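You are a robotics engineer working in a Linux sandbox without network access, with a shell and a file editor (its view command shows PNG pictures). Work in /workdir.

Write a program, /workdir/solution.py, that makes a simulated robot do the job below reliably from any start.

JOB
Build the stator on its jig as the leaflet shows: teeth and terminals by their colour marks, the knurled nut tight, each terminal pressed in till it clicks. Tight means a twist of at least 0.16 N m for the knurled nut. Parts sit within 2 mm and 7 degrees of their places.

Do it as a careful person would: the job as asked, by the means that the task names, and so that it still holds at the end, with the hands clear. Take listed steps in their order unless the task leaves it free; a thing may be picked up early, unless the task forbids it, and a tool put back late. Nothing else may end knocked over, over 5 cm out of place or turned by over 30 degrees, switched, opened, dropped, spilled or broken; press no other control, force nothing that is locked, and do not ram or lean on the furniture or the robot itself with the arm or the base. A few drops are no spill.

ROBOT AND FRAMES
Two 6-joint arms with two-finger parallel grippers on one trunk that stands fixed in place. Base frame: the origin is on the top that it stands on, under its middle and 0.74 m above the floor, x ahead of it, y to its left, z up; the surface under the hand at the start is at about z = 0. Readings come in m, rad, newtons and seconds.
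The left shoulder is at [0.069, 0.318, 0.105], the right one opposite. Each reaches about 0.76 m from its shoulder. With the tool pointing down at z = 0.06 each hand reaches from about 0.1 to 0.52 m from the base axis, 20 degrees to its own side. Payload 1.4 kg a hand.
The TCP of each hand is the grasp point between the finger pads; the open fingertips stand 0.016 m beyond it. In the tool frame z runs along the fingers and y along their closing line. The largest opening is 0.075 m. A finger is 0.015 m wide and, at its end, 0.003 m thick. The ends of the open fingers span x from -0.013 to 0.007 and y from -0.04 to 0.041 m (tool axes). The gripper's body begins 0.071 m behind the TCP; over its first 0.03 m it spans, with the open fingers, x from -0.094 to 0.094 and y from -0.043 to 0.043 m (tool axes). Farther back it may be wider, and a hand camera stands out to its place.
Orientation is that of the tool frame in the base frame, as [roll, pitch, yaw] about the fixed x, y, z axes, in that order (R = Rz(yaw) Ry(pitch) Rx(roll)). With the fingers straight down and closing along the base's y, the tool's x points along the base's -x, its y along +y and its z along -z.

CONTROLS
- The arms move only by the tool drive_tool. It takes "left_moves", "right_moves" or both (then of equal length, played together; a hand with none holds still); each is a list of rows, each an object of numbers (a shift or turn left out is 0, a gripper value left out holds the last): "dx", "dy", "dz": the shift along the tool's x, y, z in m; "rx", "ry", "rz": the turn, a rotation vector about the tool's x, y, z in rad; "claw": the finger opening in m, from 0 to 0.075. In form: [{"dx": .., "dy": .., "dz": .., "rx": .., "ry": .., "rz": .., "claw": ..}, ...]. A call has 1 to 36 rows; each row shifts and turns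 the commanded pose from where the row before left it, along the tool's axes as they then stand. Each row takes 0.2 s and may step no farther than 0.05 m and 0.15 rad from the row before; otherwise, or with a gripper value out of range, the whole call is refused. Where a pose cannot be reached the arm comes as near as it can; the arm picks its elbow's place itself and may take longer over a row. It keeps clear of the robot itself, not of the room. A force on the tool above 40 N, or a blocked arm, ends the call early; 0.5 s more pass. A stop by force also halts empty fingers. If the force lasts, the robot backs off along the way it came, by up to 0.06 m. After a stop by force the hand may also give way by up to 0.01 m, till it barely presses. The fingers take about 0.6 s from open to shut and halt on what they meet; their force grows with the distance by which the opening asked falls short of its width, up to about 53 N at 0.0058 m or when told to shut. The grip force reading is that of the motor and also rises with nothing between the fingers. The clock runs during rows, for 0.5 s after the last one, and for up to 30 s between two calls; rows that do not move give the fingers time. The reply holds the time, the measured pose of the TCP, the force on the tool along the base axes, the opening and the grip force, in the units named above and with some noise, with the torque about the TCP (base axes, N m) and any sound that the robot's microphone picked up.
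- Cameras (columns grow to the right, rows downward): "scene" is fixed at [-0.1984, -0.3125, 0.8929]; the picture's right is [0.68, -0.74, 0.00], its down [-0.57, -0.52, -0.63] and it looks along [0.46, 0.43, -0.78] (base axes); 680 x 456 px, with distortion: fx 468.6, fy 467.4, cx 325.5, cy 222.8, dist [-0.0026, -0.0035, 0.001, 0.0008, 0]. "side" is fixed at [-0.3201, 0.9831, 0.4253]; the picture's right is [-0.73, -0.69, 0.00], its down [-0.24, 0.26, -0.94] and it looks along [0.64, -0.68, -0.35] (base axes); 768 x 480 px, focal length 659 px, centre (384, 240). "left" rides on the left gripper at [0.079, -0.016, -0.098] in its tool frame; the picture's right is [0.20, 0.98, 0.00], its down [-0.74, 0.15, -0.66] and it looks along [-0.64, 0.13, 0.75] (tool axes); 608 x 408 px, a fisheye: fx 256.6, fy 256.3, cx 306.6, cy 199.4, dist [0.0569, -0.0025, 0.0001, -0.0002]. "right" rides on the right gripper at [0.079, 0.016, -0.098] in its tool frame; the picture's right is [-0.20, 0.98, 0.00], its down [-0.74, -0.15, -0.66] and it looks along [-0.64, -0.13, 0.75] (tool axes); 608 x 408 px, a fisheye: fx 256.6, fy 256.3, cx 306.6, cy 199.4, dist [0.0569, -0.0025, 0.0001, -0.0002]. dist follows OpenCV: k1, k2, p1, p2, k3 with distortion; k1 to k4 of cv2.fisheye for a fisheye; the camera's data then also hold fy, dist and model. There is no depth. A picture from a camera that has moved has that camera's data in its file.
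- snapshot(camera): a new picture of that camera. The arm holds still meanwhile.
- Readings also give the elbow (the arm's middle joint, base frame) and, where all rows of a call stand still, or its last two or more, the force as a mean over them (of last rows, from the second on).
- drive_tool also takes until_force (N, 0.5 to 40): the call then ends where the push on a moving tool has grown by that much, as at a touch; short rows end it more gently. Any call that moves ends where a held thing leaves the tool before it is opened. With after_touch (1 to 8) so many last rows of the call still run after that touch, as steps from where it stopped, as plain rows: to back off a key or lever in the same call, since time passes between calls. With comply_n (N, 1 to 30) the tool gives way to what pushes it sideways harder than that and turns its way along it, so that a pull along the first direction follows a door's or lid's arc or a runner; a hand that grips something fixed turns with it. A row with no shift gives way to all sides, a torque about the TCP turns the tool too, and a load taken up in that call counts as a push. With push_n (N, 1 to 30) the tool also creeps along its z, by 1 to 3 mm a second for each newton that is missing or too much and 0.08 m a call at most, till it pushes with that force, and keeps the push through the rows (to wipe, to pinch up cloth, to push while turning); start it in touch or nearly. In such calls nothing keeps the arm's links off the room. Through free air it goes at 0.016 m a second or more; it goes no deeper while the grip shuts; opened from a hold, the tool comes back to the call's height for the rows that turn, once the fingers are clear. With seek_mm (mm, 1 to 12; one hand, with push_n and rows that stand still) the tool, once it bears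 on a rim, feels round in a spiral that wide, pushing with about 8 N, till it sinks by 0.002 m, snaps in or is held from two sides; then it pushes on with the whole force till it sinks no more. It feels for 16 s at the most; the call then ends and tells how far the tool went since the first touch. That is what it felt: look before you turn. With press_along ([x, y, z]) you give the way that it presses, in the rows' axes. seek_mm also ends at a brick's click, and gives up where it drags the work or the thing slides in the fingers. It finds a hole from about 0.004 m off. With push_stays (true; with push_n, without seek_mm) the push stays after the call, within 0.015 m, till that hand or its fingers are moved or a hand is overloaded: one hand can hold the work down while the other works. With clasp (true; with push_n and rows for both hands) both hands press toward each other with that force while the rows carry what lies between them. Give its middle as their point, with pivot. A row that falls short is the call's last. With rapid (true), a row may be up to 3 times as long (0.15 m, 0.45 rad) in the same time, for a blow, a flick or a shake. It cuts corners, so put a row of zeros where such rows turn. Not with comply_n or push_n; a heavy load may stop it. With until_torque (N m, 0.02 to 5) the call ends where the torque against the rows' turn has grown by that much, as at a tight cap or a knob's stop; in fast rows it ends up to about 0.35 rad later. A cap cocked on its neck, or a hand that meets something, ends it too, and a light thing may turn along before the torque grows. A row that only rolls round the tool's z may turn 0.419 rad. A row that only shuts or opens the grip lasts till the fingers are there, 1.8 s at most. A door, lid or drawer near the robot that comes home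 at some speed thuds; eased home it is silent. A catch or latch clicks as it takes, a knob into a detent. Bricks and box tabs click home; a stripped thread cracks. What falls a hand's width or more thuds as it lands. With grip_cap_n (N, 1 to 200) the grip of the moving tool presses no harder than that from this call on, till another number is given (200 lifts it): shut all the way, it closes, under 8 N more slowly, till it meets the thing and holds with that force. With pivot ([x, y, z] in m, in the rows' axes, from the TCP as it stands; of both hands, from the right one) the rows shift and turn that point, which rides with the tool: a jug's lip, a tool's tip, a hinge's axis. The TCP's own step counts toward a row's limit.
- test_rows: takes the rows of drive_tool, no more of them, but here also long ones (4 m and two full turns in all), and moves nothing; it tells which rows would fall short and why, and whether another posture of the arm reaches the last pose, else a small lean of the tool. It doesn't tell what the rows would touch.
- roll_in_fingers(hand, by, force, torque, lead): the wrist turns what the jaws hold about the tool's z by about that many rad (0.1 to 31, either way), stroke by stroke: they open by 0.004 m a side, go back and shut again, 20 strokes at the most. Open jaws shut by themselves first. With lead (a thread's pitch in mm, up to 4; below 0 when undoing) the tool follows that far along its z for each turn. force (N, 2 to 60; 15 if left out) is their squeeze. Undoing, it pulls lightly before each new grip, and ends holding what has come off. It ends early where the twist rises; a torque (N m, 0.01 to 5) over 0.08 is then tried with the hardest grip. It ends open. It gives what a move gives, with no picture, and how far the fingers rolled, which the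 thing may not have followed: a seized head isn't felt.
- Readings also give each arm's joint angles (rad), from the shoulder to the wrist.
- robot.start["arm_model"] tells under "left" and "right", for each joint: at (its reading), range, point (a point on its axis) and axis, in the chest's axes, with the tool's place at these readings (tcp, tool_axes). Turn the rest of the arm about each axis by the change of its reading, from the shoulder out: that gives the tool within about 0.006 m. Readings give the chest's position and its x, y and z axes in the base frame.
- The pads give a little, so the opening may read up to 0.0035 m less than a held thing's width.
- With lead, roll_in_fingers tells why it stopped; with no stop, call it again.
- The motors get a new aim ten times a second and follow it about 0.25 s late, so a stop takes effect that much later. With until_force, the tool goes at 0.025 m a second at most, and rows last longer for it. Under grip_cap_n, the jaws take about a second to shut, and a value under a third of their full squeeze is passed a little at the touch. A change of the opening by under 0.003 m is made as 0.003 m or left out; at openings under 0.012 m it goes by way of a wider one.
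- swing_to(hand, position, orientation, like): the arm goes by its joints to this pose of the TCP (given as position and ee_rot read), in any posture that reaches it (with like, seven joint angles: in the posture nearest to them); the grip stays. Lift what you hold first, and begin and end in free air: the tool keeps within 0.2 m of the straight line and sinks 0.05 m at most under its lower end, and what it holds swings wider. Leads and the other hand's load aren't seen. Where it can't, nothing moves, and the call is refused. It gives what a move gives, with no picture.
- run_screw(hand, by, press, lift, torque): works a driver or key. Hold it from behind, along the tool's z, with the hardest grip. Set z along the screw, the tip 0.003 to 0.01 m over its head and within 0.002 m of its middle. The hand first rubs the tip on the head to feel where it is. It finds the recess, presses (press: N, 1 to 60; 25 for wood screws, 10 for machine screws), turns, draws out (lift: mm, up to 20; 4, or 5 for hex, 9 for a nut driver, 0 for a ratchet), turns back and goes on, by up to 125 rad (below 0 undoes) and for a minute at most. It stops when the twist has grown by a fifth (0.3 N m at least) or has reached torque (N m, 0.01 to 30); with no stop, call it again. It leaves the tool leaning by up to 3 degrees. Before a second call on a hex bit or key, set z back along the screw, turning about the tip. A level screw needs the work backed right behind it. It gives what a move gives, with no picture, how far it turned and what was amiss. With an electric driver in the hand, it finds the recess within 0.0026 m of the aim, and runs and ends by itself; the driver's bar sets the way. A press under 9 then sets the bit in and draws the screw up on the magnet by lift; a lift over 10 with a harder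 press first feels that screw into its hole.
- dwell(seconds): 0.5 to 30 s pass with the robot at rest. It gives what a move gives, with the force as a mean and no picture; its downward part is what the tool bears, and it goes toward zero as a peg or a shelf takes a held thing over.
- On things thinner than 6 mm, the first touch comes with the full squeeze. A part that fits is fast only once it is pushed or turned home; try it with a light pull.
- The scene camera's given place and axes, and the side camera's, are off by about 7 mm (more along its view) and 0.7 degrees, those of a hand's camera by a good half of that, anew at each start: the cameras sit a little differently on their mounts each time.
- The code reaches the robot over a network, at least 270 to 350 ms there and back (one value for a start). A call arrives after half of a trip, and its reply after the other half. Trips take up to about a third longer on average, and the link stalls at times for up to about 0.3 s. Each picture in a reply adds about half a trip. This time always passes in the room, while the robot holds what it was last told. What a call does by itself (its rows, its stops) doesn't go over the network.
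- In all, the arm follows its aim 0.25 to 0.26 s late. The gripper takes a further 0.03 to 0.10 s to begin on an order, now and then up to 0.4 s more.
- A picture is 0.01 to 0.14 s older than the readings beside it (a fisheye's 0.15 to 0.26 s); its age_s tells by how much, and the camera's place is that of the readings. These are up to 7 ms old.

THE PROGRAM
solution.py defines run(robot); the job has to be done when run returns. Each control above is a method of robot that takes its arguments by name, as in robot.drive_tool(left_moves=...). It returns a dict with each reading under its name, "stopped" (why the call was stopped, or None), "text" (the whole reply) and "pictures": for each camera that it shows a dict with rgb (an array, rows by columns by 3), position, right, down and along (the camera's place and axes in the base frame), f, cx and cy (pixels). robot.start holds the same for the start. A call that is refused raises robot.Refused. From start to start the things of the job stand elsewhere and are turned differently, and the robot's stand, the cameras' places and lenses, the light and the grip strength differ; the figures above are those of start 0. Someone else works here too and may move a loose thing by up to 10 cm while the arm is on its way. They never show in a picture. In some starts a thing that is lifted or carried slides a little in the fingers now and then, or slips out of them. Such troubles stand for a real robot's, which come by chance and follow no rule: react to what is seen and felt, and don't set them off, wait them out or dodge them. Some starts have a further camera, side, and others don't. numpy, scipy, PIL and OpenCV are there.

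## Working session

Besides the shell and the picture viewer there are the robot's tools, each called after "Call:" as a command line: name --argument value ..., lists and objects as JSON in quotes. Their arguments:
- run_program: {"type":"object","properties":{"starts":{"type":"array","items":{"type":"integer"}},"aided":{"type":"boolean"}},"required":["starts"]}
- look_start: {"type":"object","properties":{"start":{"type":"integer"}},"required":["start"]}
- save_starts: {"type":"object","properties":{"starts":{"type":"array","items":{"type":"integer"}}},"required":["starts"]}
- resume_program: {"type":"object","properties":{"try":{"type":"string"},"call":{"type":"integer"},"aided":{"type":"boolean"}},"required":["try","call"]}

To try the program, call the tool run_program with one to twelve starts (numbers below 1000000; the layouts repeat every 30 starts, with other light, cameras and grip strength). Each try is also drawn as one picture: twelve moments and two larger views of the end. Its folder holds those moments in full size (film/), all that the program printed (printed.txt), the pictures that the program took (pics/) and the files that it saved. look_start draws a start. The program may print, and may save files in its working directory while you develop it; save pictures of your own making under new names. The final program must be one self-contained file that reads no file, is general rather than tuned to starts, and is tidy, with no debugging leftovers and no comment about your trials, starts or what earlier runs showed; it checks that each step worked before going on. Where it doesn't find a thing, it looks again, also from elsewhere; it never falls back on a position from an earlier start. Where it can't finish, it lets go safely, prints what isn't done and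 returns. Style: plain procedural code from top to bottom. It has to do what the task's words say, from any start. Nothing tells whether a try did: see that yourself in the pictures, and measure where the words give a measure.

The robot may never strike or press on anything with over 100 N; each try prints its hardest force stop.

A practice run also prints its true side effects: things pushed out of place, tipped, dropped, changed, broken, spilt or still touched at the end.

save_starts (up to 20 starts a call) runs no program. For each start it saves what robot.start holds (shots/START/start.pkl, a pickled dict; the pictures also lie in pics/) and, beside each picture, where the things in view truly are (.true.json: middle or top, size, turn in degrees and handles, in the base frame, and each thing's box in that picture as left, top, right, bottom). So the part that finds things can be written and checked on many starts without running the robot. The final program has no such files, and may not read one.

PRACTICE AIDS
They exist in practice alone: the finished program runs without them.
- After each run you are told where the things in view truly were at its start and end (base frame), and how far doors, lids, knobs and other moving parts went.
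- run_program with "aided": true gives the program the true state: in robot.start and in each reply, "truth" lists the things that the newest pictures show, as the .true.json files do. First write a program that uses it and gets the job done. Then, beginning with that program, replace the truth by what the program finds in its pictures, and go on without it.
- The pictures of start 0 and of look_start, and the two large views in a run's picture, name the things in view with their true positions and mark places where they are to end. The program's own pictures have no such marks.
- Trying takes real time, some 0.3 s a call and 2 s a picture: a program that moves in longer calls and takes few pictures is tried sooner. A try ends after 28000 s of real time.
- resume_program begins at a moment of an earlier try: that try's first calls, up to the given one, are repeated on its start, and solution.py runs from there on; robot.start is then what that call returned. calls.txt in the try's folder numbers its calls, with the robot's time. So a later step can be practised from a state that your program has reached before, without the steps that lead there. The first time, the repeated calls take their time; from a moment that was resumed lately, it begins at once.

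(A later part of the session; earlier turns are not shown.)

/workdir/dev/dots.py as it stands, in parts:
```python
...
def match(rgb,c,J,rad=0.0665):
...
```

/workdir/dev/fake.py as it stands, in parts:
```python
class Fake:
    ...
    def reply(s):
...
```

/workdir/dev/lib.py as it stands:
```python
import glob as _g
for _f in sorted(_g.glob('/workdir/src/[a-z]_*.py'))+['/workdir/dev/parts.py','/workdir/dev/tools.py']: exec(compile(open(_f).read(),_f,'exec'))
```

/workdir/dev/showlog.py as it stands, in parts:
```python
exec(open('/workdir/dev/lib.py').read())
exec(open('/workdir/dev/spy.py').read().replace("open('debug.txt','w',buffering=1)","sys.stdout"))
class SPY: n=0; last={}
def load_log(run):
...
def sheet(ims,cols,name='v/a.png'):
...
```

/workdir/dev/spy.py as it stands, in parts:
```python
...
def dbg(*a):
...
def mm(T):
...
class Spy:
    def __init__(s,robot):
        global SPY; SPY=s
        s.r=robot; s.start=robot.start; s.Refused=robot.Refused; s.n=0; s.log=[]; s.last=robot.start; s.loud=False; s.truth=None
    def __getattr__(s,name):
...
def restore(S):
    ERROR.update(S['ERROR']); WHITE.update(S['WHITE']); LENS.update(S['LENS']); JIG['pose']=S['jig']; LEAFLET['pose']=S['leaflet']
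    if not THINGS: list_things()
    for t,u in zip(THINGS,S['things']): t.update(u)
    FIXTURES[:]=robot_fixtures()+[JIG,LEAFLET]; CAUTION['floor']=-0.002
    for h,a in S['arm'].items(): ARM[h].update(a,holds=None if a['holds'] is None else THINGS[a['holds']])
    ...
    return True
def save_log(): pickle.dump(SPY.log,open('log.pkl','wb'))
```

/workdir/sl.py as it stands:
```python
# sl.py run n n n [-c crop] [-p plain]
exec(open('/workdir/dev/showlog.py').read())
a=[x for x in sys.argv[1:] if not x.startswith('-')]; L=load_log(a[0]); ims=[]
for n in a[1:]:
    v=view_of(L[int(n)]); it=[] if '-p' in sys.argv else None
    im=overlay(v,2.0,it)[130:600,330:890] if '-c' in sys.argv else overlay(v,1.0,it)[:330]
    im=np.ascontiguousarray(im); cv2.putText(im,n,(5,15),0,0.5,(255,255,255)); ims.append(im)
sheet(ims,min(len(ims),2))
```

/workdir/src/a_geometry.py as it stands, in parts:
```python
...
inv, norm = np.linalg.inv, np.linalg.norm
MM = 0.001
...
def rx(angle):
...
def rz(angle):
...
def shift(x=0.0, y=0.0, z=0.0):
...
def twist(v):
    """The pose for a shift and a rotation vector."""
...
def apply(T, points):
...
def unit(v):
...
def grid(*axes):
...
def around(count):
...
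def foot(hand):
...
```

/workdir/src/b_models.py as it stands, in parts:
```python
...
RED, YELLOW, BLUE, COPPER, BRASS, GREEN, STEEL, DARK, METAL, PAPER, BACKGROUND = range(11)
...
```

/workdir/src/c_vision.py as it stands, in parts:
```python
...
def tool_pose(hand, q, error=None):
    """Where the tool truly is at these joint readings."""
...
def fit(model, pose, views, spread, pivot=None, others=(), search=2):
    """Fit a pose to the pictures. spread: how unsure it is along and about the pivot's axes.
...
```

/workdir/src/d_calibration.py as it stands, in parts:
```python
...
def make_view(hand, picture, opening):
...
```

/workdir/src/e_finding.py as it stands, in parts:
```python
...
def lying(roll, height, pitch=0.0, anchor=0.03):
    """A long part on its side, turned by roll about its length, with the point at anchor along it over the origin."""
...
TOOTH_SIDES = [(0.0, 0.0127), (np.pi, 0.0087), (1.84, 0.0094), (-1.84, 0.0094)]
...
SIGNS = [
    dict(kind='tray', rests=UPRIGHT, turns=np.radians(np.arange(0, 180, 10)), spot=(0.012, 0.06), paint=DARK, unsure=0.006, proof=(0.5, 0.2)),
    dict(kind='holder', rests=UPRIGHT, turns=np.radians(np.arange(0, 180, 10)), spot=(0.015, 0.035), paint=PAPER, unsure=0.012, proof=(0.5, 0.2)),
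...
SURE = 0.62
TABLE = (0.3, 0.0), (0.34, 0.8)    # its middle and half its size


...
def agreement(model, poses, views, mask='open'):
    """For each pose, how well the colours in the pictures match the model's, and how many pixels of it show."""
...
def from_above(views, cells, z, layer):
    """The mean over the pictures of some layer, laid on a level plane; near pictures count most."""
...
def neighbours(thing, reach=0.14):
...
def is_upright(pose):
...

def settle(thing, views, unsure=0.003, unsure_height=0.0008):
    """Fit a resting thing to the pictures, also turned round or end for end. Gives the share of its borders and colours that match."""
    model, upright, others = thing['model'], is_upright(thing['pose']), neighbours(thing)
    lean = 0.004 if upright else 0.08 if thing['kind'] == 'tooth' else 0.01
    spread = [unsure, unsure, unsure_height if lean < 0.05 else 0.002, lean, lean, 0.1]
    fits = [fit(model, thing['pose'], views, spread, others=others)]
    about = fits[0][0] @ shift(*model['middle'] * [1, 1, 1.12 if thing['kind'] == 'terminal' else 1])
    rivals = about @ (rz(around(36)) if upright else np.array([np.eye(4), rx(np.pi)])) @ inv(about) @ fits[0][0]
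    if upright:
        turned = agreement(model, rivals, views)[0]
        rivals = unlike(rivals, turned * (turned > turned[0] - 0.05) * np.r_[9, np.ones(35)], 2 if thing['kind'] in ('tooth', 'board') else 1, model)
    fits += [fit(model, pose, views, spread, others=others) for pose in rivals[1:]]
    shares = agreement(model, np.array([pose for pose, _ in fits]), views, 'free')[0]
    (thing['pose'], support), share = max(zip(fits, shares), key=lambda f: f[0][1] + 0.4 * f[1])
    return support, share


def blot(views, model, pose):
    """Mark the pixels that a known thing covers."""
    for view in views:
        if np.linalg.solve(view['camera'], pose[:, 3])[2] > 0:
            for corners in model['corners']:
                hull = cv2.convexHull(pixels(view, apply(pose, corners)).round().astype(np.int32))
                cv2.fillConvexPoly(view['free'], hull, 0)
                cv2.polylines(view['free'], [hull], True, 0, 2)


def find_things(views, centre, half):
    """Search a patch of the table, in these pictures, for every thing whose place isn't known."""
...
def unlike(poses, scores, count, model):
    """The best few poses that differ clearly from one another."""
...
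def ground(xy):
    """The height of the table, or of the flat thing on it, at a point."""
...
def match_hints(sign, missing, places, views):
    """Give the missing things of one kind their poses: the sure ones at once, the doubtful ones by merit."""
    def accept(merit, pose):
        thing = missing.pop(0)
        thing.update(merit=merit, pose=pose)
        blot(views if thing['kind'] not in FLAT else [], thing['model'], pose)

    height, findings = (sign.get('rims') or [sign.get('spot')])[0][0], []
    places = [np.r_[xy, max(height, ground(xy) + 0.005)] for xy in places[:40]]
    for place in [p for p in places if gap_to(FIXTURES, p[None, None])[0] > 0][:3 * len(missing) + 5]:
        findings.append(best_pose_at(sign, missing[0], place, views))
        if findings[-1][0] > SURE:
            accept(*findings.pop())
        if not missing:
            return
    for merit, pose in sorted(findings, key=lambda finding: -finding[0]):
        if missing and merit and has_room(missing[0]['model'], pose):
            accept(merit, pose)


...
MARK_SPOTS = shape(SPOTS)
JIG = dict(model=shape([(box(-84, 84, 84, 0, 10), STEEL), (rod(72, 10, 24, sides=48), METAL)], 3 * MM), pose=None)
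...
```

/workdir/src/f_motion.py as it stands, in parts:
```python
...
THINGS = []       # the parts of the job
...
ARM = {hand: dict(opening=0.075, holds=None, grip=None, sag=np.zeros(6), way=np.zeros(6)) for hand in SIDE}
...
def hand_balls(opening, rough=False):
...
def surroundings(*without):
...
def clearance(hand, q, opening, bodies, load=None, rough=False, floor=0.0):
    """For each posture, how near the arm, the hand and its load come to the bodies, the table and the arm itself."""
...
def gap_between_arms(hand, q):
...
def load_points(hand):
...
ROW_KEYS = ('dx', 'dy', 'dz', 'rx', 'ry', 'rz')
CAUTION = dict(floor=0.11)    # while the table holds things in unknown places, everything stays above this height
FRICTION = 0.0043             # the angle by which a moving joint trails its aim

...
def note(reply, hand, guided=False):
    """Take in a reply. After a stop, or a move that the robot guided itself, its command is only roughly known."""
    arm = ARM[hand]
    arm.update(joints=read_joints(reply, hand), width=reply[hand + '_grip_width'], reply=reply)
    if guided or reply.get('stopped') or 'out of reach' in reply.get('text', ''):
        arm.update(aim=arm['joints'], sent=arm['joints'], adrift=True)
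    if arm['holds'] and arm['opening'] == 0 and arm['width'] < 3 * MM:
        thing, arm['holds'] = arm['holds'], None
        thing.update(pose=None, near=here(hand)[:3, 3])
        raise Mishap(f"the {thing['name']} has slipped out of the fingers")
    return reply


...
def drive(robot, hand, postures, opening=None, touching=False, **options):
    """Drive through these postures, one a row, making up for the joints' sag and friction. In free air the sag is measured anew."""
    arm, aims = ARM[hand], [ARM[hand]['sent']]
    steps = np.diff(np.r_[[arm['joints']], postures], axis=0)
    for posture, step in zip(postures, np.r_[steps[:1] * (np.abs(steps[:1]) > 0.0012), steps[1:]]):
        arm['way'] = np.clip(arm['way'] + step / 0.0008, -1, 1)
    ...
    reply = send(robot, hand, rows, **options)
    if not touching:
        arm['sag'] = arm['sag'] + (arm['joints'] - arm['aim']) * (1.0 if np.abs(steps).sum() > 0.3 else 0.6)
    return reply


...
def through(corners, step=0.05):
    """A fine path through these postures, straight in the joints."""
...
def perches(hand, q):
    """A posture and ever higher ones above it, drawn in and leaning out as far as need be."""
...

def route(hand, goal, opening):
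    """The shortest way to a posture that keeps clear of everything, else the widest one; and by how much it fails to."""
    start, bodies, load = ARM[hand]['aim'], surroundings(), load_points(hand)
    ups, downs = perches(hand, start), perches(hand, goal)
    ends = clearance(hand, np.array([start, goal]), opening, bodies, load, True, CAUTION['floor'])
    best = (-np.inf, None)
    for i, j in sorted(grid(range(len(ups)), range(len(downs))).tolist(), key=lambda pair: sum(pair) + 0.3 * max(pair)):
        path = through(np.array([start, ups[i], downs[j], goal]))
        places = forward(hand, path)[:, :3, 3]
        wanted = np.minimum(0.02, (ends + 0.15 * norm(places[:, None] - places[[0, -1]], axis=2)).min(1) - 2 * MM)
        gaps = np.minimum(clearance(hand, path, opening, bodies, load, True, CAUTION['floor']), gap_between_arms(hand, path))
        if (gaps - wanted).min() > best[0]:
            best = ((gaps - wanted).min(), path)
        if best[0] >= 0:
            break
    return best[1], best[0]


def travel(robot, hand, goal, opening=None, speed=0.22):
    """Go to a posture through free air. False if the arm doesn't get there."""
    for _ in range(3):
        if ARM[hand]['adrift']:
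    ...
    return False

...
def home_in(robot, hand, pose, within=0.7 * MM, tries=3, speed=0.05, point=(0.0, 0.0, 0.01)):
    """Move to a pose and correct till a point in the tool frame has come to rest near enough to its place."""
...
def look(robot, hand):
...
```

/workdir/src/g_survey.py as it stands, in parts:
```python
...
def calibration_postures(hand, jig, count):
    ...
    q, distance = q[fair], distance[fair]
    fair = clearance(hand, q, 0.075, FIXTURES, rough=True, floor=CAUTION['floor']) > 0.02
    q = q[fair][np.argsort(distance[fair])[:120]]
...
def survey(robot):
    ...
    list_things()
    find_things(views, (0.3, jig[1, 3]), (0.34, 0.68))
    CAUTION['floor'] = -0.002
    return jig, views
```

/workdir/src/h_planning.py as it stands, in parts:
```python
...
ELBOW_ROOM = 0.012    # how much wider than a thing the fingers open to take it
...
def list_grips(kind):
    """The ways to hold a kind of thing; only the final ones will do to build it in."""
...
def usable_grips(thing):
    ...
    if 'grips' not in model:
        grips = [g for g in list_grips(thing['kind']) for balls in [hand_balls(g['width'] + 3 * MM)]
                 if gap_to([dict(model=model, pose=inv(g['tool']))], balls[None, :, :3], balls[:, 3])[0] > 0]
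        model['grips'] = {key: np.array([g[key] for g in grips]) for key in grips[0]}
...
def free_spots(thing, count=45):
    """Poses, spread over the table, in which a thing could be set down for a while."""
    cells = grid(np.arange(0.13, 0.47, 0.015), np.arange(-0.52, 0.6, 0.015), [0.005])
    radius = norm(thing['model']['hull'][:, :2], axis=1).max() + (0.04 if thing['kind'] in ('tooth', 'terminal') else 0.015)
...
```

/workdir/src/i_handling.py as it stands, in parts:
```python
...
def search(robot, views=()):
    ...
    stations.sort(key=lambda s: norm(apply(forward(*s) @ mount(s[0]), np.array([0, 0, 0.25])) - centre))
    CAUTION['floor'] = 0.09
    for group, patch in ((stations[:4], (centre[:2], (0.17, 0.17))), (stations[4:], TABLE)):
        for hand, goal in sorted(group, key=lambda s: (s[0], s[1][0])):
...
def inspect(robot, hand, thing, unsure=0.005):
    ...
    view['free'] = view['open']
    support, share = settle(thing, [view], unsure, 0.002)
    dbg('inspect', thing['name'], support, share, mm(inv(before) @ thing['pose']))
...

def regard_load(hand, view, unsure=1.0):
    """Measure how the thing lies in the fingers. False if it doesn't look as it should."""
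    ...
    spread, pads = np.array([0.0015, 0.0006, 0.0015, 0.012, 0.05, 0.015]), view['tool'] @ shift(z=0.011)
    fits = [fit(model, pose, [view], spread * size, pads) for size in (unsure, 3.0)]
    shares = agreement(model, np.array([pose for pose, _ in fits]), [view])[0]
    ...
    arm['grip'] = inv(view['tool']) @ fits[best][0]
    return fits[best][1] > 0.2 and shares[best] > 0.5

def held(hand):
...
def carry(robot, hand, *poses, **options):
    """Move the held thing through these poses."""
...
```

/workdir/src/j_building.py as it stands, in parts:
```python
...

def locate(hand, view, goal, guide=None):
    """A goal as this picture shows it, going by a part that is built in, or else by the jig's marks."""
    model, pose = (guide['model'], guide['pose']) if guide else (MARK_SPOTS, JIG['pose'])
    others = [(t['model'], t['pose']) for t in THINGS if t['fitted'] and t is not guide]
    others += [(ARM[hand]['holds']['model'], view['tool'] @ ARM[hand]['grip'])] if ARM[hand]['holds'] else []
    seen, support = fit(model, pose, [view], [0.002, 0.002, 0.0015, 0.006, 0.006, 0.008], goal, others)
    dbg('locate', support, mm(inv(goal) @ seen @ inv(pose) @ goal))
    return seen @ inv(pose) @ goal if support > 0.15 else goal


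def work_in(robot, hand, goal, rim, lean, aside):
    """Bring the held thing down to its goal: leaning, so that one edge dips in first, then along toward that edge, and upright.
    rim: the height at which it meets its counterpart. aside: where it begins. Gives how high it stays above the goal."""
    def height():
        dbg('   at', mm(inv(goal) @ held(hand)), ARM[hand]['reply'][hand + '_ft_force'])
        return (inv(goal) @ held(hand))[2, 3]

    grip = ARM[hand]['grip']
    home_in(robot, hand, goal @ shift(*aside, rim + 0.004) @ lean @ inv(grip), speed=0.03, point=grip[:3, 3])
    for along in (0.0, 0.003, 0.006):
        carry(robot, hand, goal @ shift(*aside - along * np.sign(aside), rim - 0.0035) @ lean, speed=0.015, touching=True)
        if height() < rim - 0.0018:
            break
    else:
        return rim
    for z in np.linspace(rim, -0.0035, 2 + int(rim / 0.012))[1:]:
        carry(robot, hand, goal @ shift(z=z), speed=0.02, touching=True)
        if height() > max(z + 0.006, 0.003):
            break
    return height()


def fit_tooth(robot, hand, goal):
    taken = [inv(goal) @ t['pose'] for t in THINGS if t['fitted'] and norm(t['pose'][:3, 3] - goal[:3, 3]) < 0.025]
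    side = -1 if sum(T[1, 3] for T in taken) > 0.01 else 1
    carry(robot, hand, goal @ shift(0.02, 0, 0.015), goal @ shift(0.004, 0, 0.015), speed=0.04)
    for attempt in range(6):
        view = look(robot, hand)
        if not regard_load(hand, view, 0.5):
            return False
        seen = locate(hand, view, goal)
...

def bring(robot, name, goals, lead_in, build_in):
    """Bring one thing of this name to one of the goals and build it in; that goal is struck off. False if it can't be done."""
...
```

View /workdir/runs/013_start5/film.png

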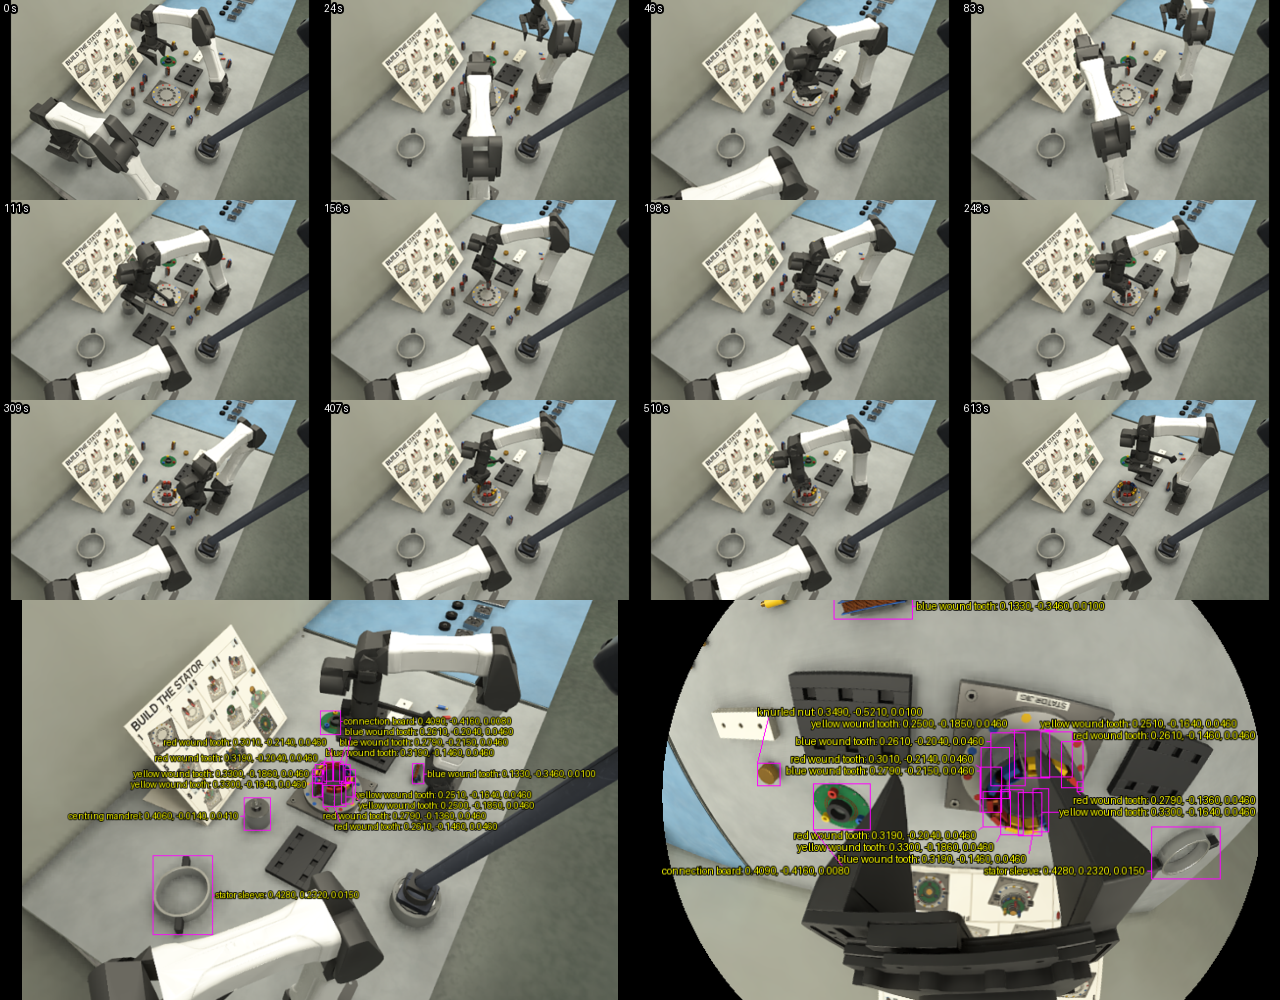

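```bash
cd /workdir; cat > t33.py <<'E'
exec(open('/workdir/dev/showlog.py').read())
ims=[]
for run in sys.argv[1:]:
    L=load_log(run); ns=sorted(L); S=L[ns[min(30,len(ns)-1)]]['state']; restore(S)
    V=[make_view(L[n]['h'],L[n]['pic'],L[n]['r'][L[n]['h']+'_grip_width']) for n in ns[:30]]
    xs,ys=np.arange(-0.1,0.75,0.003),np.arange(-0.8,0.9,0.003); cells=grid(xs,ys).reshape(len(xs),-1,2)
    for v in V: v['planes']={}
    im=np.dstack([from_above(V,cells,0.0,lambda v,uv:cv2.remap(v['image'][...,c].copy(),uv,None,cv2.INTER_LINEAR)) for c in (2,1,0)])
    im=np.clip(im*1.3,0,255).astype(np.uint8)
    for y in np.arange(-0.8,0.9,0.1): im[:6,int((y+0.8)/0.003)]=(0,0,255)
    im[:14,int(0.8/0.003)]=(0,255,0)
    ims.append(np.ascontiguousarray(im[::-1,::-1]))
sheet(ims,2)
E
python3 t33.py 013_start5 013_start0 013_start2 013_start9
```

```text
(no output)
```

View /workdir/v/a.png

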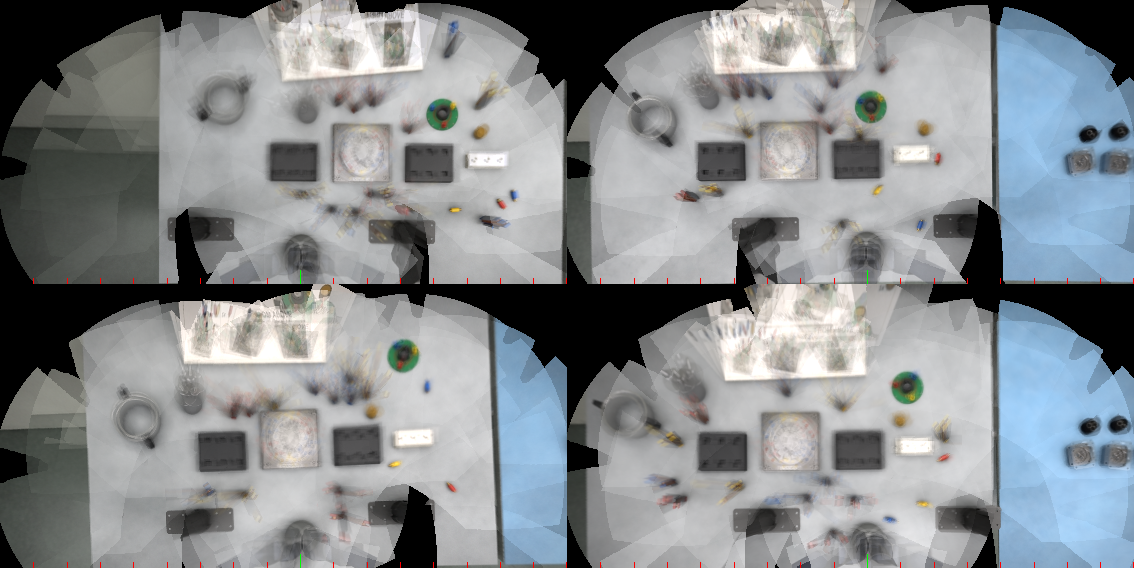

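```bash
cd /workdir; python3 sl.py 013_start9 259 261 264 269 -c; grep -v "home\|travel" runs/013_start9/debug.txt | sed -n '/^\[267\]/,$p' | head -40 | cut -c1-150
```

```text
[267] MISHAP the fingers missed the yellow tooth
[267] PLAN left yellow tooth [0.405 0.595 0.015] lying 67 None [0.145 0.444 0.009]
[269] inspect yellow tooth 0.257 0.954 (1.4 1.6 0.6 | -0.6 -0.5 4.6)
[274] inspect yellow tooth 0.278 0.923 (-0.2 -0.9 0.1 | -2.0 -1.5 4.1)
[274] grip off (-1.0 -1.0 1.2 | -3.1 1.4 3.4)
[275] shut 0.017 50.7
[277] MISHAP the fingers missed the yellow tooth
[277] PLAN left yellow tooth [0.406 0.594 0.016] lying 68 None [0.145 0.444 0.009]
[279] inspect yellow tooth 0.305 0.974 (0.7 3.7 1.6 | -1.9 -1.1 5.1)
[284] inspect yellow tooth 0.473 0.952 (1.1 0.7 -1.7 | 5.4 2.6 0.0)
[284] grip off (-0.5 3.0 -4.9 | -2.7 -2.9 -4.9)
[285]   call drive_tool left {} t 521.7 F [0.8, 0.8, 2.1] w 0.0 {'stopped': 'stopped in row 2 (left hand): the held thing left the tool; the commanded
[285] shut 0.0 39.6
[287] MISHAP the fingers missed the yellow tooth
[287] PLAN left yellow tooth [0.407 0.591 0.019] lying 69 None [0.145 0.444 0.009]
[290] inspect yellow tooth 0.339 0.944 (0.5 -0.6 1.0 | 2.1 -3.3 0.3)
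[295] inspect yellow tooth 0.418 0.952 (-1.1 -1.2 0.5 | -4.3 0.6 0.3)
[295] grip off (-0.4 -3.1 1.3 | 2.9 -0.8 3.9)
[296] shut 0.017 50.7
[298] MISHAP the fingers missed the yellow tooth
[298] PLAN left yellow tooth [0.408 0.592 0.017] lying 70 None [0.104 0.065 0.009]
[300] inspect yellow tooth 0.43 0.911 (0.1 -2.0 1.6 | 2.2 -0.2 0.4)
[306] inspect yellow tooth 0.441 0.869 (-0.5 -0.4 0.1 | 0.5 0.5 -0.6)
[306] grip off (-0.1 -0.2 0.0 | -0.1 -0.3 -0.5)
[307] shut 0.018 51.4
[309] MISHAP the fingers missed the yellow tooth
[309] PLAN left yellow tooth [0.408 0.597 0.016] lying 66 None [0.16  0.47  0.009]
[311] inspect yellow tooth 0.391 0.967 (0.6 1.9 -0.3 | 0.3 1.6 2.2)
[314] inspect yellow tooth 0.31 0.946 (0.8 0.5 -1.0 | 0.2 -2.3 3.4)
[314] grip off (0.2 -1.5 0.9 | -3.1 2.2 0.8)
[315] shut 0.016 50.6
[317] MISHAP the fingers missed the yellow tooth
[317] PLAN left yellow tooth [0.408 0.594 0.018] lying 67 None [0.145 0.444 0.009]
[319] inspect yellow tooth 0.362 0.924 (-0.2 -0.2 0.5 | 0.8 -0.3 1.5)
[325] inspect yellow tooth 0.383 0.86 (-1.8 -1.0 1.5 | 1.4 0.6 -8.6)
[325] grip off (1.8 5.2 2.3 | 8.1 -0.3 -4.0)
[326] shut 0.017 50.6
[328] MISHAP the fingers missed the yellow tooth
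[328] PLAN left yellow tooth [0.409 0.597 0.016] lying 68 None [0.145 0.444 0.009]
[330] inspect yellow tooth 0.25 0.869 (-1.5 -1.6 2.1 | 0.9 1.0 -6.6)
```

View /workdir/v/a.png

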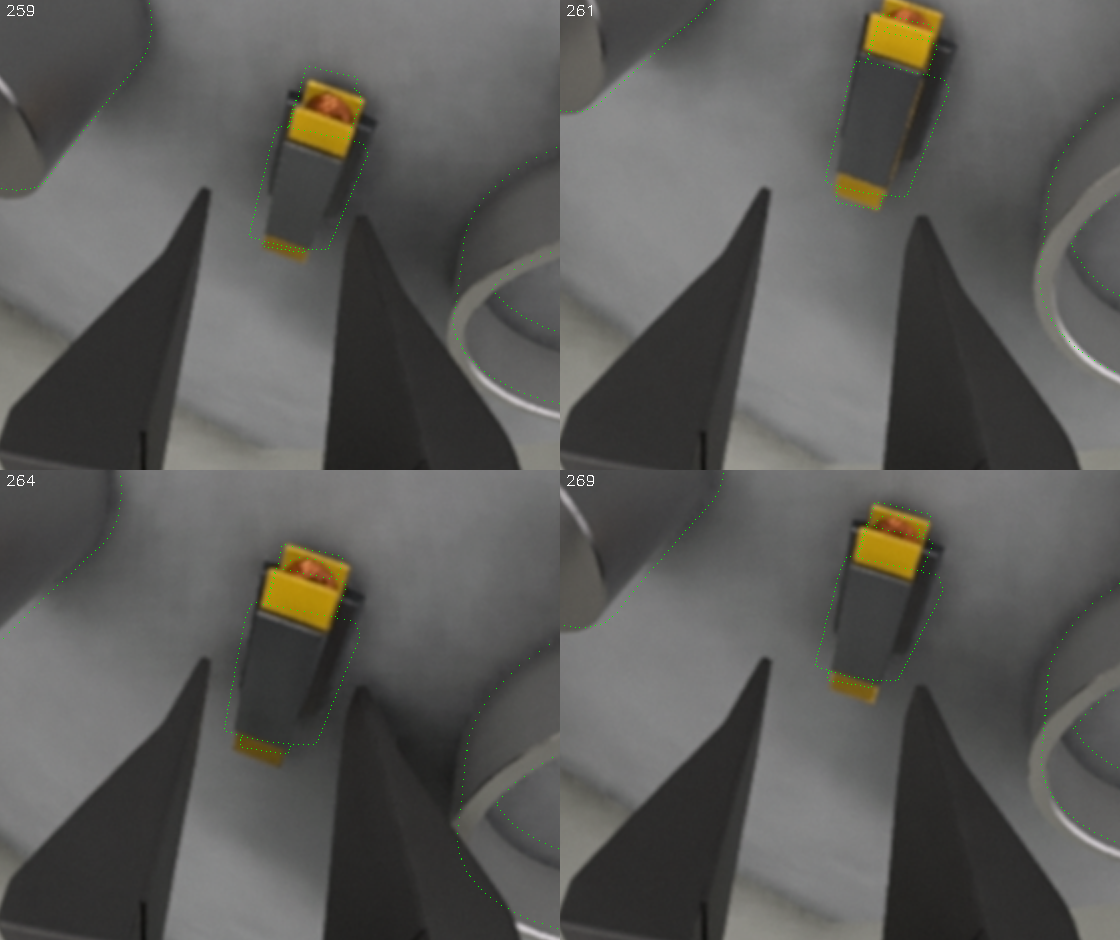

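```bash
cd /workdir; python3 - <<'E'
import re
def sub(f,a,b,c=1):
    s=open(f).read(); assert a in s,(f,a); open(f,'w').write(s.replace(a,b,c))
def between(f,a,b,new):
    s=open(f).read(); i=s.index(a); j=s.index(b,i) if b else len(s); open(f,'w').write(s[:i]+new+s[j:])
E='src/e_finding.py'
between(E,'def settle(','def blot(','''def rivals(thing, views, thorough):
    """Other poses in which a thing looks much the same: turned round, end for end, or on another of its sides."""
    model, pose = thing['model'], thing['pose']
    about = pose @ shift(*model['middle'] * [1, 1, 1.12 if thing['kind'] == 'terminal' else 1])
    if is_upright(pose):
        turned = about @ rz(around(36)) @ inv(about) @ pose
        shares = agreement(model, turned, views)[0]
        return unlike(turned, shares * (shares > shares[0] - 0.05) * np.r_[9, np.ones(35)], 2 if thing['kind'] in ('tooth', 'board') else 1, model)[1:]
    if thing['kind'] != 'tooth' or not thorough:
        return [about @ rx(np.pi) @ inv(about) @ pose]
    centre, heading, pitch = apply(pose, np.array([0, 0, 0.03])), np.arctan2(pose[1, 2], pose[0, 2]), np.arcsin(pose[2, 2])
    places = [(way, shift(*centre[:2]) @ rz(heading + (way < 0) * np.pi)) for way in (1, -1)]
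    flat = [place @ lying(roll, ground(centre[:2]) + height) for _, place in places for roll, height in TOOTH_SIDES]
    return flat + [place @ lying(roll, centre[2], way * pitch) for way, place in places for roll, _ in TOOTH_SIDES if abs(pitch) > 0.08]


def settle(thing, views, unsure=0.003, thorough=False):
    """Fit a resting thing, and its rivals, to the pictures. Gives the share of its borders and of its colours that match."""
    model, others = thing['model'], neighbours(thing)
    lean = 0.004 if is_upright(thing['pose']) else 0.06 if thing['kind'] == 'tooth' else 0.01
    spread = [unsure, unsure, 0.002 if thorough or lean > 0.05 else 0.0008, lean, lean, 0.1]
    fits = [fit(model, thing['pose'], views, spread, others=others)]
    fits += [fit(model, pose, views, spread, others=others) for pose in rivals(dict(thing, pose=fits[0][0]), views, thorough)]
    shares = agreement(model, np.array([pose for pose, _ in fits]), views, 'free')[0]
    if thorough and len(fits) > 2: dbg('rivals', np.round([f[1] for f in fits], 2), shares.round(2))
    (thing['pose'], support), share = max(zip(fits, shares), key=lambda f: f[0][1] + 0.4 * f[1])
    return support, share


''')
sub(E,"TABLE = (0.3, 0.0), (0.34, 0.8)    # its middle and half its size\n","TABLE = (0.34, 0.59)    # how far the table is searched, ahead of and beside the jig\n")
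sub(E,"if findings[-1][0] > SURE:","if findings[-1][0] > sign.get('sure', SURE):")
sub(E,"paint=DARK, unsure=0.006, proof=(0.5, 0.2))","paint=DARK, unsure=0.006, proof=(0.5, 0.2), sure=0.9)")
sub('src/g_survey.py',"find_things(views, (0.3, jig[1, 3]), (0.34, 0.68))\n    CAUTION['floor'] = -0.002","find_things(views, jig[:2, 3], TABLE)\n    CRUISE['height'] = OVER_TEETH")
sub('src/g_survey.py',"floor=CAUTION['floor']) > 0.02","floor=OVER_ALL - 0.02) > 0.02")
F='src/f_motion.py'
sub(F,"CAUTION = dict(floor=0.11)    # while the table holds things in unknown places, everything stays above this height\n",
"OVER_TEETH, OVER_ALL = 0.072, 0.13\nCRUISE = dict(height=OVER_ALL)    # the hands travel above things that may have been moved or not seen yet\n")
between(F,'def route(','def travel(','''def route(hand, goal, opening):
    """The shortest way to a posture that keeps clear of everything, else the widest one."""
    start, bodies, load = ARM[hand]['aim'], surroundings(), load_points(hand)
    ups, downs = perches(hand, start), perches(hand, goal)
    underside = hand_balls(opening, True)[:, :3] if load is None else np.r_[hand_balls(opening, True)[:, :3], load]
    best = (-np.inf, None)
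    for i, j in sorted(grid(range(len(ups)), range(len(downs))).tolist(), key=lambda pair: sum(pair) + 0.3 * max(pair)):
        path = through(np.array([start, ups[i], downs[j], goal]))
        tools = tool_pose(hand, path)
        from_ends, heights = tools[:, None, :3, 3] - tools[[0, -1], :3, 3], apply(tools, underside)[..., 2].min(1)
        margin = 0.2 * (heights + 5 * MM - np.minimum(CRUISE['height'], (heights[[0, -1]] + 0.6 * norm(from_ends[..., :2], axis=2)).min(1))).min()
        if margin > best[0]:
            gaps = np.minimum(clearance(hand, path, opening, bodies, load, True, -0.005), gap_between_arms(hand, path))
            margin = min(margin, (gaps - np.minimum(0.02, (gaps[[0, -1]] + 0.15 * norm(from_ends, axis=2)).min(1) - 2 * MM)).min())
            best = max(best, (margin, path), key=lambda way: way[0])
        if best[0] >= 0:
            break
    return best[1], best[0]


''')
sub(F,"    if not touching:\n","    SPY.servo.append((hand, touching, arm['holds'] and arm['holds']['kind'], arm['aim'], arm['sent'], arm['joints'], arm['way'], arm['sag'], steps[-3:], np.abs(steps).sum(0)))\n    if not touching:\n")
sub(F,"    if guided or reply.get('stopped') or 'out of reach' in reply.get('text', ''):\n        arm.update(aim=arm['joints'], sent=arm['joints'], adrift=True)",
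"    if guided or reply.get('stopped') or 'out of reach' in reply.get('text', ''):\n        arm.update(aim=arm['joints'], sent=arm['joints'], adrift=True)")
P='src/h_planning.py'
sub(P,"""        grips = [g for g in list_grips(thing['kind']) for balls in [hand_balls(g['width'] + 3 * MM)]
""","""        grips = [g for g in list_grips(thing['kind']) for balls in [np.r_[hand_balls(g['width'] + 3 * MM), hand_balls(g['width'] + ELBOW_ROOM + 3 * MM)]]
""")
sub(P,"np.arange(-0.52, 0.6, 0.015), [0.005])","JIG['pose'][1, 3] + np.arange(-0.5, 0.5, 0.015), [0.005])")
H='src/i_handling.py'
sub(H,"    CAUTION['floor'] = 0.09\n","    CRUISE['height'] = OVER_ALL\n")
sub(H,"    CAUTION['floor'] = -0.002\n","    CRUISE['height'] = OVER_TEETH\n")
sub(H,"(stations[4:], TABLE))","(stations[4:], (JIG['pose'][:2, 3], TABLE)))")
sub(H,"settle(thing, [view], unsure, 0.002)","settle(thing, [view], unsure, True)")
sub(H,"    fits = [fit(model, pose, [view], spread * size, pads) for size in (unsure, 3.0)]","    fits = [fit(model, pose, [view], spread * size, pads, built_in()) for size in (unsure, 3.0)]")
sub(H,"def regard_load(","def built_in(*without):\n    return [(t['model'], t['pose']) for t in THINGS if t['fitted'] and not any(t is other for other in without)]\n\n\ndef regard_load(")
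sub(H,"fits[best][1] > 0.2 and shares[best] > 0.5","fits[best][1] > 0.15")
sub('dev/spy.py',"CAUTION['floor']=-0.002","CRUISE['height']=OVER_TEETH")
sub('dev/spy.py',"s.log=[];","s.log=[]; s.servo=[];")
sub('dev/spy.py',"def save_log(): pickle.dump(SPY.log,open('log.pkl','wb'))","def save_log(): pickle.dump(SPY.log,open('log.pkl','wb')); pickle.dump(SPY.servo,open('servo.pkl','wb'))")
J='src/j_building.py'
between(J,'def locate(','def bring(','''def locate(hand, view, goal, guide=None):
    """A goal as this picture shows it, going by a part that is built in, or else by the jig's marks."""
    model, pose = (guide['model'], guide['pose']) if guide else (MARK_SPOTS, JIG['pose'])
    others = built_in(guide) + ([(ARM[hand]['holds']['model'], view['tool'] @ ARM[hand]['grip'])] if ARM[hand]['holds'] else [])
    seen, support = fit(model, pose, [view], [0.002, 0.002, 0.0015, 0.006, 0.006, 0.008], goal, others)
    dbg('locate', guide and guide['name'], support, mm(inv(goal) @ seen @ inv(pose) @ goal))
    return seen @ inv(pose) @ goal if support > 0.15 else goal


def work_in(robot, hand, goal, rim, lean, aside):
    """Bring the held thing down to its goal: leaning, so that one edge dips in first, then sideways, and then upright.
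    rim: the height at which it meets its counterpart. aside: where it begins. Gives how high it stays above the goal."""
    def height():
        return (inv(goal) @ held(hand))[2, 3]

    grip, lean = ARM[hand]['grip'], twist([0, 0, 0, -lean[1], lean[0], 0])
    home_in(robot, hand, goal @ shift(*aside, rim + 0.005) @ lean @ inv(grip), speed=0.03, point=grip[:3, 3])
    for along in (0.0, 0.004, 0.008):
        carry(robot, hand, goal @ shift(*aside - along * unit(aside), rim - 0.0035) @ lean, speed=0.015, touching=True)
        dbg('   rim', mm(inv(goal @ shift(z=rim)) @ held(hand)), ARM[hand]['reply'][hand + '_ft_force'])
        if height() < rim - 0.0018:
            break
    else:
        return rim
    for z in np.linspace(rim, -0.0035, 2 + int(rim / 0.012))[1:]:
        carry(robot, hand, goal @ shift(z=z), speed=0.02, touching=True)
        dbg('   at', round(z * 1e3, 1), mm(inv(goal) @ held(hand)), ARM[hand]['reply'][hand + '_ft_force'])
        if height() > max(z + 0.006, 0.003):
            break
    return height()


def fit_tooth(robot, hand, goal):
    beside = [(inv(goal) @ pose)[1, 3] for _, pose in built_in() if norm(pose[:3, 3] - goal[:3, 3]) < 0.025]
    for attempt in range(6):
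        view = look(robot, hand)
        if not regard_load(hand, view, 0.5) and not attempt:
            return False
        seen = locate(hand, view, goal)
        if not attempt:
            carry(robot, hand, seen @ shift(0.02, 0, 0.015), seen @ shift(0.004, 0, 0.015), speed=0.04)
        toward = np.array([1.0, (-1 if sum(beside) > 0.01 else 1) * (-1) ** (attempt // 2) * (0.5 if len(beside) > 1 else 0.85)])
        if work_in(robot, hand, seen, 0.0086, 0.06 * toward, -toward * MM) < 2 * MM:
            return True
        carry(robot, hand, shift(z=0.005) @ held(hand), seen @ shift(0.002, 0, 0.015), speed=0.03)
    return False


def fit_round(robot, hand, goal, rim, lean, aside, guide=None):
    """Slide a round part into or over its counterpart; aside is below 0 for one that goes inside."""
    for attempt in range(6):
        view = look(robot, hand)
        regard_load(hand, view)
        locate(hand, view, goal, part_named('sleeve') if part_named('sleeve')['fitted'] else None)
        seen = locate(hand, view, goal, guide)
        if not attempt:
            home_in(robot, hand, seen @ shift(z=rim + 0.018) @ inv(ARM[hand]['grip']), 2 * MM, point=ARM[hand]['grip'][:3, 3])
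            view = look(robot, hand)
            regard_load(hand, view)
            seen = locate(hand, view, goal, guide)
        toward = (rz(attempt * 2.4) @ inv(goal) @ foot(hand))[:2, 3]
        if work_in(robot, hand, seen, rim, -lean * unit(toward), -aside * unit(toward)) < 2 * MM:
            return True
        carry(robot, hand, shift(z=0.005) @ held(hand), seen @ shift(z=rim + 0.008), speed=0.03)
    return False


def part_named(name):
    return next(t for t in THINGS if t['name'] == name)


def fit_sleeve(robot, hand, goal):
    return fit_round(robot, hand, goal, 0.0396, 0.025, 1 * MM)


def fit_mandrel(robot, hand, goal):
    return fit_round(robot, hand, goal, 0.0396, 0.035, -1 * MM)


def fit_board(robot, hand, goal):
    return fit_round(robot, hand, goal, 0.013, 0.04, 0.5 * MM, part_named('mandrel'))


''')
s=open(J).read()
s+='''    jig = JIG['pose']
    for name, goals, lead_in, build_in in (
            ('sleeve', jig @ rz(np.pi / 2 + around(2)) @ shift(z=0.024), shift(z=0.064), fit_sleeve),
            ('mandrel', jig @ rz(around(12)) @ shift(z=0.024), shift(z=0.064), fit_mandrel),
            ('board', [jig @ shift(z=0.0759)], shift(z=0.042), fit_board)):
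        if not part_named(name)['fitted'] and not bring(robot, name, list(goals), lead_in, build_in):
            return
'''
open(J,'w').write(s)
E
grep -n "CAUTION" src/*.py dev/tools.py dev/spy.py; ./build.sh dev/spy.py dev/main.py; grep checkpoint runs/013_start0/debug.txt | tail -1;  grep checkpoint runs/013_start2/debug.txt | tail -1
```

```text
1653 solution.py
[332] == checkpoint fitted blue tooth t 592.4
[382] == checkpoint fitted blue tooth t 697.6
```

Call:
resume_program --try "013_start0" --call 332

```text
start 0: the program ran to its end; ended at 713 s after 73 calls; force stops 0; side effects: none; picture: runs/014_start0/film.png
truly, at the start (base frame, m): red wound tooth middle [0.349, 0.102, 0.031], turned -34.0 degrees; red wound tooth middle [0.156, 0.506, 0.031], turned -48.0 degrees; yellow wound tooth middle [0.073, 0.072, 0.031], turned -67.0 degrees; yellow wound tooth middle [0.341, 0.345, 0.031], turned 34.0 degrees; blue wound tooth middle [0.482, 0.086, 0.031], turned 68.0 degrees; blue wound tooth middle [0.455, 0.284, 0.031], turned 31.0 degrees; red wound tooth middle [0.454, 0.381, 0.031], turned 131.0 degrees; red wound tooth middle [0.522, -0.056, 0.031], turned -151.0 degrees; yellow wound tooth middle [0.169, 0.434, 0.031], turned -169.0 degrees; yellow wound tooth middle [0.328, 0.014, 0.031], turned 7.0 degrees; blue wound tooth middle [0.461, 0.336, 0.031], turned -91.0 degrees; blue wound tooth middle [0.411, 0.129, 0.031], turned -113.0 degrees; stator sleeve middle [0.381, 0.62, 0.015], turned 32.0 degrees; centring mandrel middle [0.448, 0.461, 0.041], turned -89.0 degrees; connection board middle [0.417, -0.02, 0.008], turned -85.0 degrees; knurled nut middle [0.341, -0.177, 0.01], turned -69.0 degrees
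truly, at the end (base frame, m): red wound tooth middle [0.261, 0.254, 0.046], turned 135.0 degrees; red wound tooth middle [0.301, 0.185, 0.046], turned -75.0 degrees; yellow wound tooth middle [0.33, 0.214, 0.046], turned -15.0 degrees; yellow wound tooth middle [0.25, 0.215, 0.046], turned -165.0 degrees; blue wound tooth middle [0.319, 0.254, 0.046], turned 44.0 degrees; blue wound tooth middle [0.3, 0.264, 0.046], turned 74.0 degrees; red wound tooth middle [0.279, 0.265, 0.046], turned 105.0 degrees; red wound tooth middle [0.319, 0.196, 0.046], turned -45.0 degrees; yellow wound tooth middle [0.33, 0.235, 0.046], turned 14.0 degrees; yellow wound tooth middle [0.25, 0.236, 0.046], turned 164.0 degrees; blue wound tooth middle [0.279, 0.185, 0.046], turned -106.0 degrees; blue wound tooth middle [0.261, 0.196, 0.046], turned -135.0 degrees; stator sleeve middle [0.29, 0.224, 0.039], turned -88.0 degrees; centring mandrel middle [0.289, 0.225, 0.065], turned -54.0 degrees; connection board middle [0.289, 0.225, 0.084], turned -90.0 degrees; knurled nut middle [0.341, -0.177, 0.01], turned -69.0 degrees
```

Call:
resume_program --try "013_start2" --call 382

```text
start 2: the program ran to its end; ended at 910 s after 128 calls; force stops 0; side effects: st board is still touched; picture: runs/015_start2/film.png
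truly, at the start (base frame, m): red wound tooth middle [0.06, -0.123, 0.031], turned -10.0 degrees; red wound tooth middle [0.368, 0.187, 0.031], turned -6.0 degrees; yellow wound tooth middle [0.406, -0.209, 0.031], turned 67.0 degrees; yellow wound tooth middle [0.134, 0.163, 0.031], turned 54.0 degrees; blue wound tooth middle [0.398, -0.113, 0.031], turned 127.0 degrees; blue wound tooth middle [0.144, 0.264, 0.031], turned -148.0 degrees; red wound tooth middle [0.371, 0.138, 0.031], turned -49.0 degrees; red wound tooth middle [0.133, -0.117, 0.031], turned 14.0 degrees; yellow wound tooth middle [0.389, 0.065, 0.031], turned 100.0 degrees; yellow wound tooth middle [0.454, -0.163, 0.031], turned 37.0 degrees; blue wound tooth middle [0.428, -0.056, 0.031], turned 51.0 degrees; blue wound tooth middle [0.395, -0.161, 0.031], turned -24.0 degrees; stator sleeve middle [0.358, 0.463, 0.015], turned -155.0 degrees; centring mandrel middle [0.405, 0.308, 0.041], turned -67.0 degrees; connection board middle [0.522, -0.323, 0.008], turned -111.0 degrees; knurled nut middle [0.354, -0.222, 0.01], turned -104.0 degrees
truly, at the end (base frame, m): red wound tooth middle [0.319, -0.004, 0.046], turned -45.0 degrees; red wound tooth middle [0.261, 0.054, 0.046], turned 135.0 degrees; yellow wound tooth middle [0.25, 0.014, 0.046], turned -164.0 degrees; yellow wound tooth middle [0.33, 0.035, 0.046], turned 14.0 degrees; blue wound tooth middle [0.279, -0.015, 0.046], turned -104.0 degrees; blue wound tooth middle [0.319, 0.054, 0.046], turned 45.0 degrees; red wound tooth middle [0.279, 0.064, 0.046], turned 106.0 degrees; red wound tooth middle [0.3, -0.015, 0.046], turned -75.0 degrees; yellow wound tooth middle [0.329, 0.014, 0.046], turned -15.0 degrees; yellow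 wound tooth middle [0.25, 0.035, 0.046], turned 165.0 degrees; blue wound tooth middle [0.301, 0.065, 0.046], turned 74.0 degrees; blue wound tooth middle [0.261, -0.004, 0.046], turned -134.0 degrees; stator sleeve middle [0.291, 0.024, 0.039], turned 90.0 degrees; centring mandrel middle [0.29, 0.025, 0.065], turned -52.0 degrees; connection board middle [0.291, 0.026, 0.102], turned -90.0 degrees; knurled nut middle [0.354, -0.222, 0.01], turned -104.0 degrees
the mandrel isn't where it was seen
```

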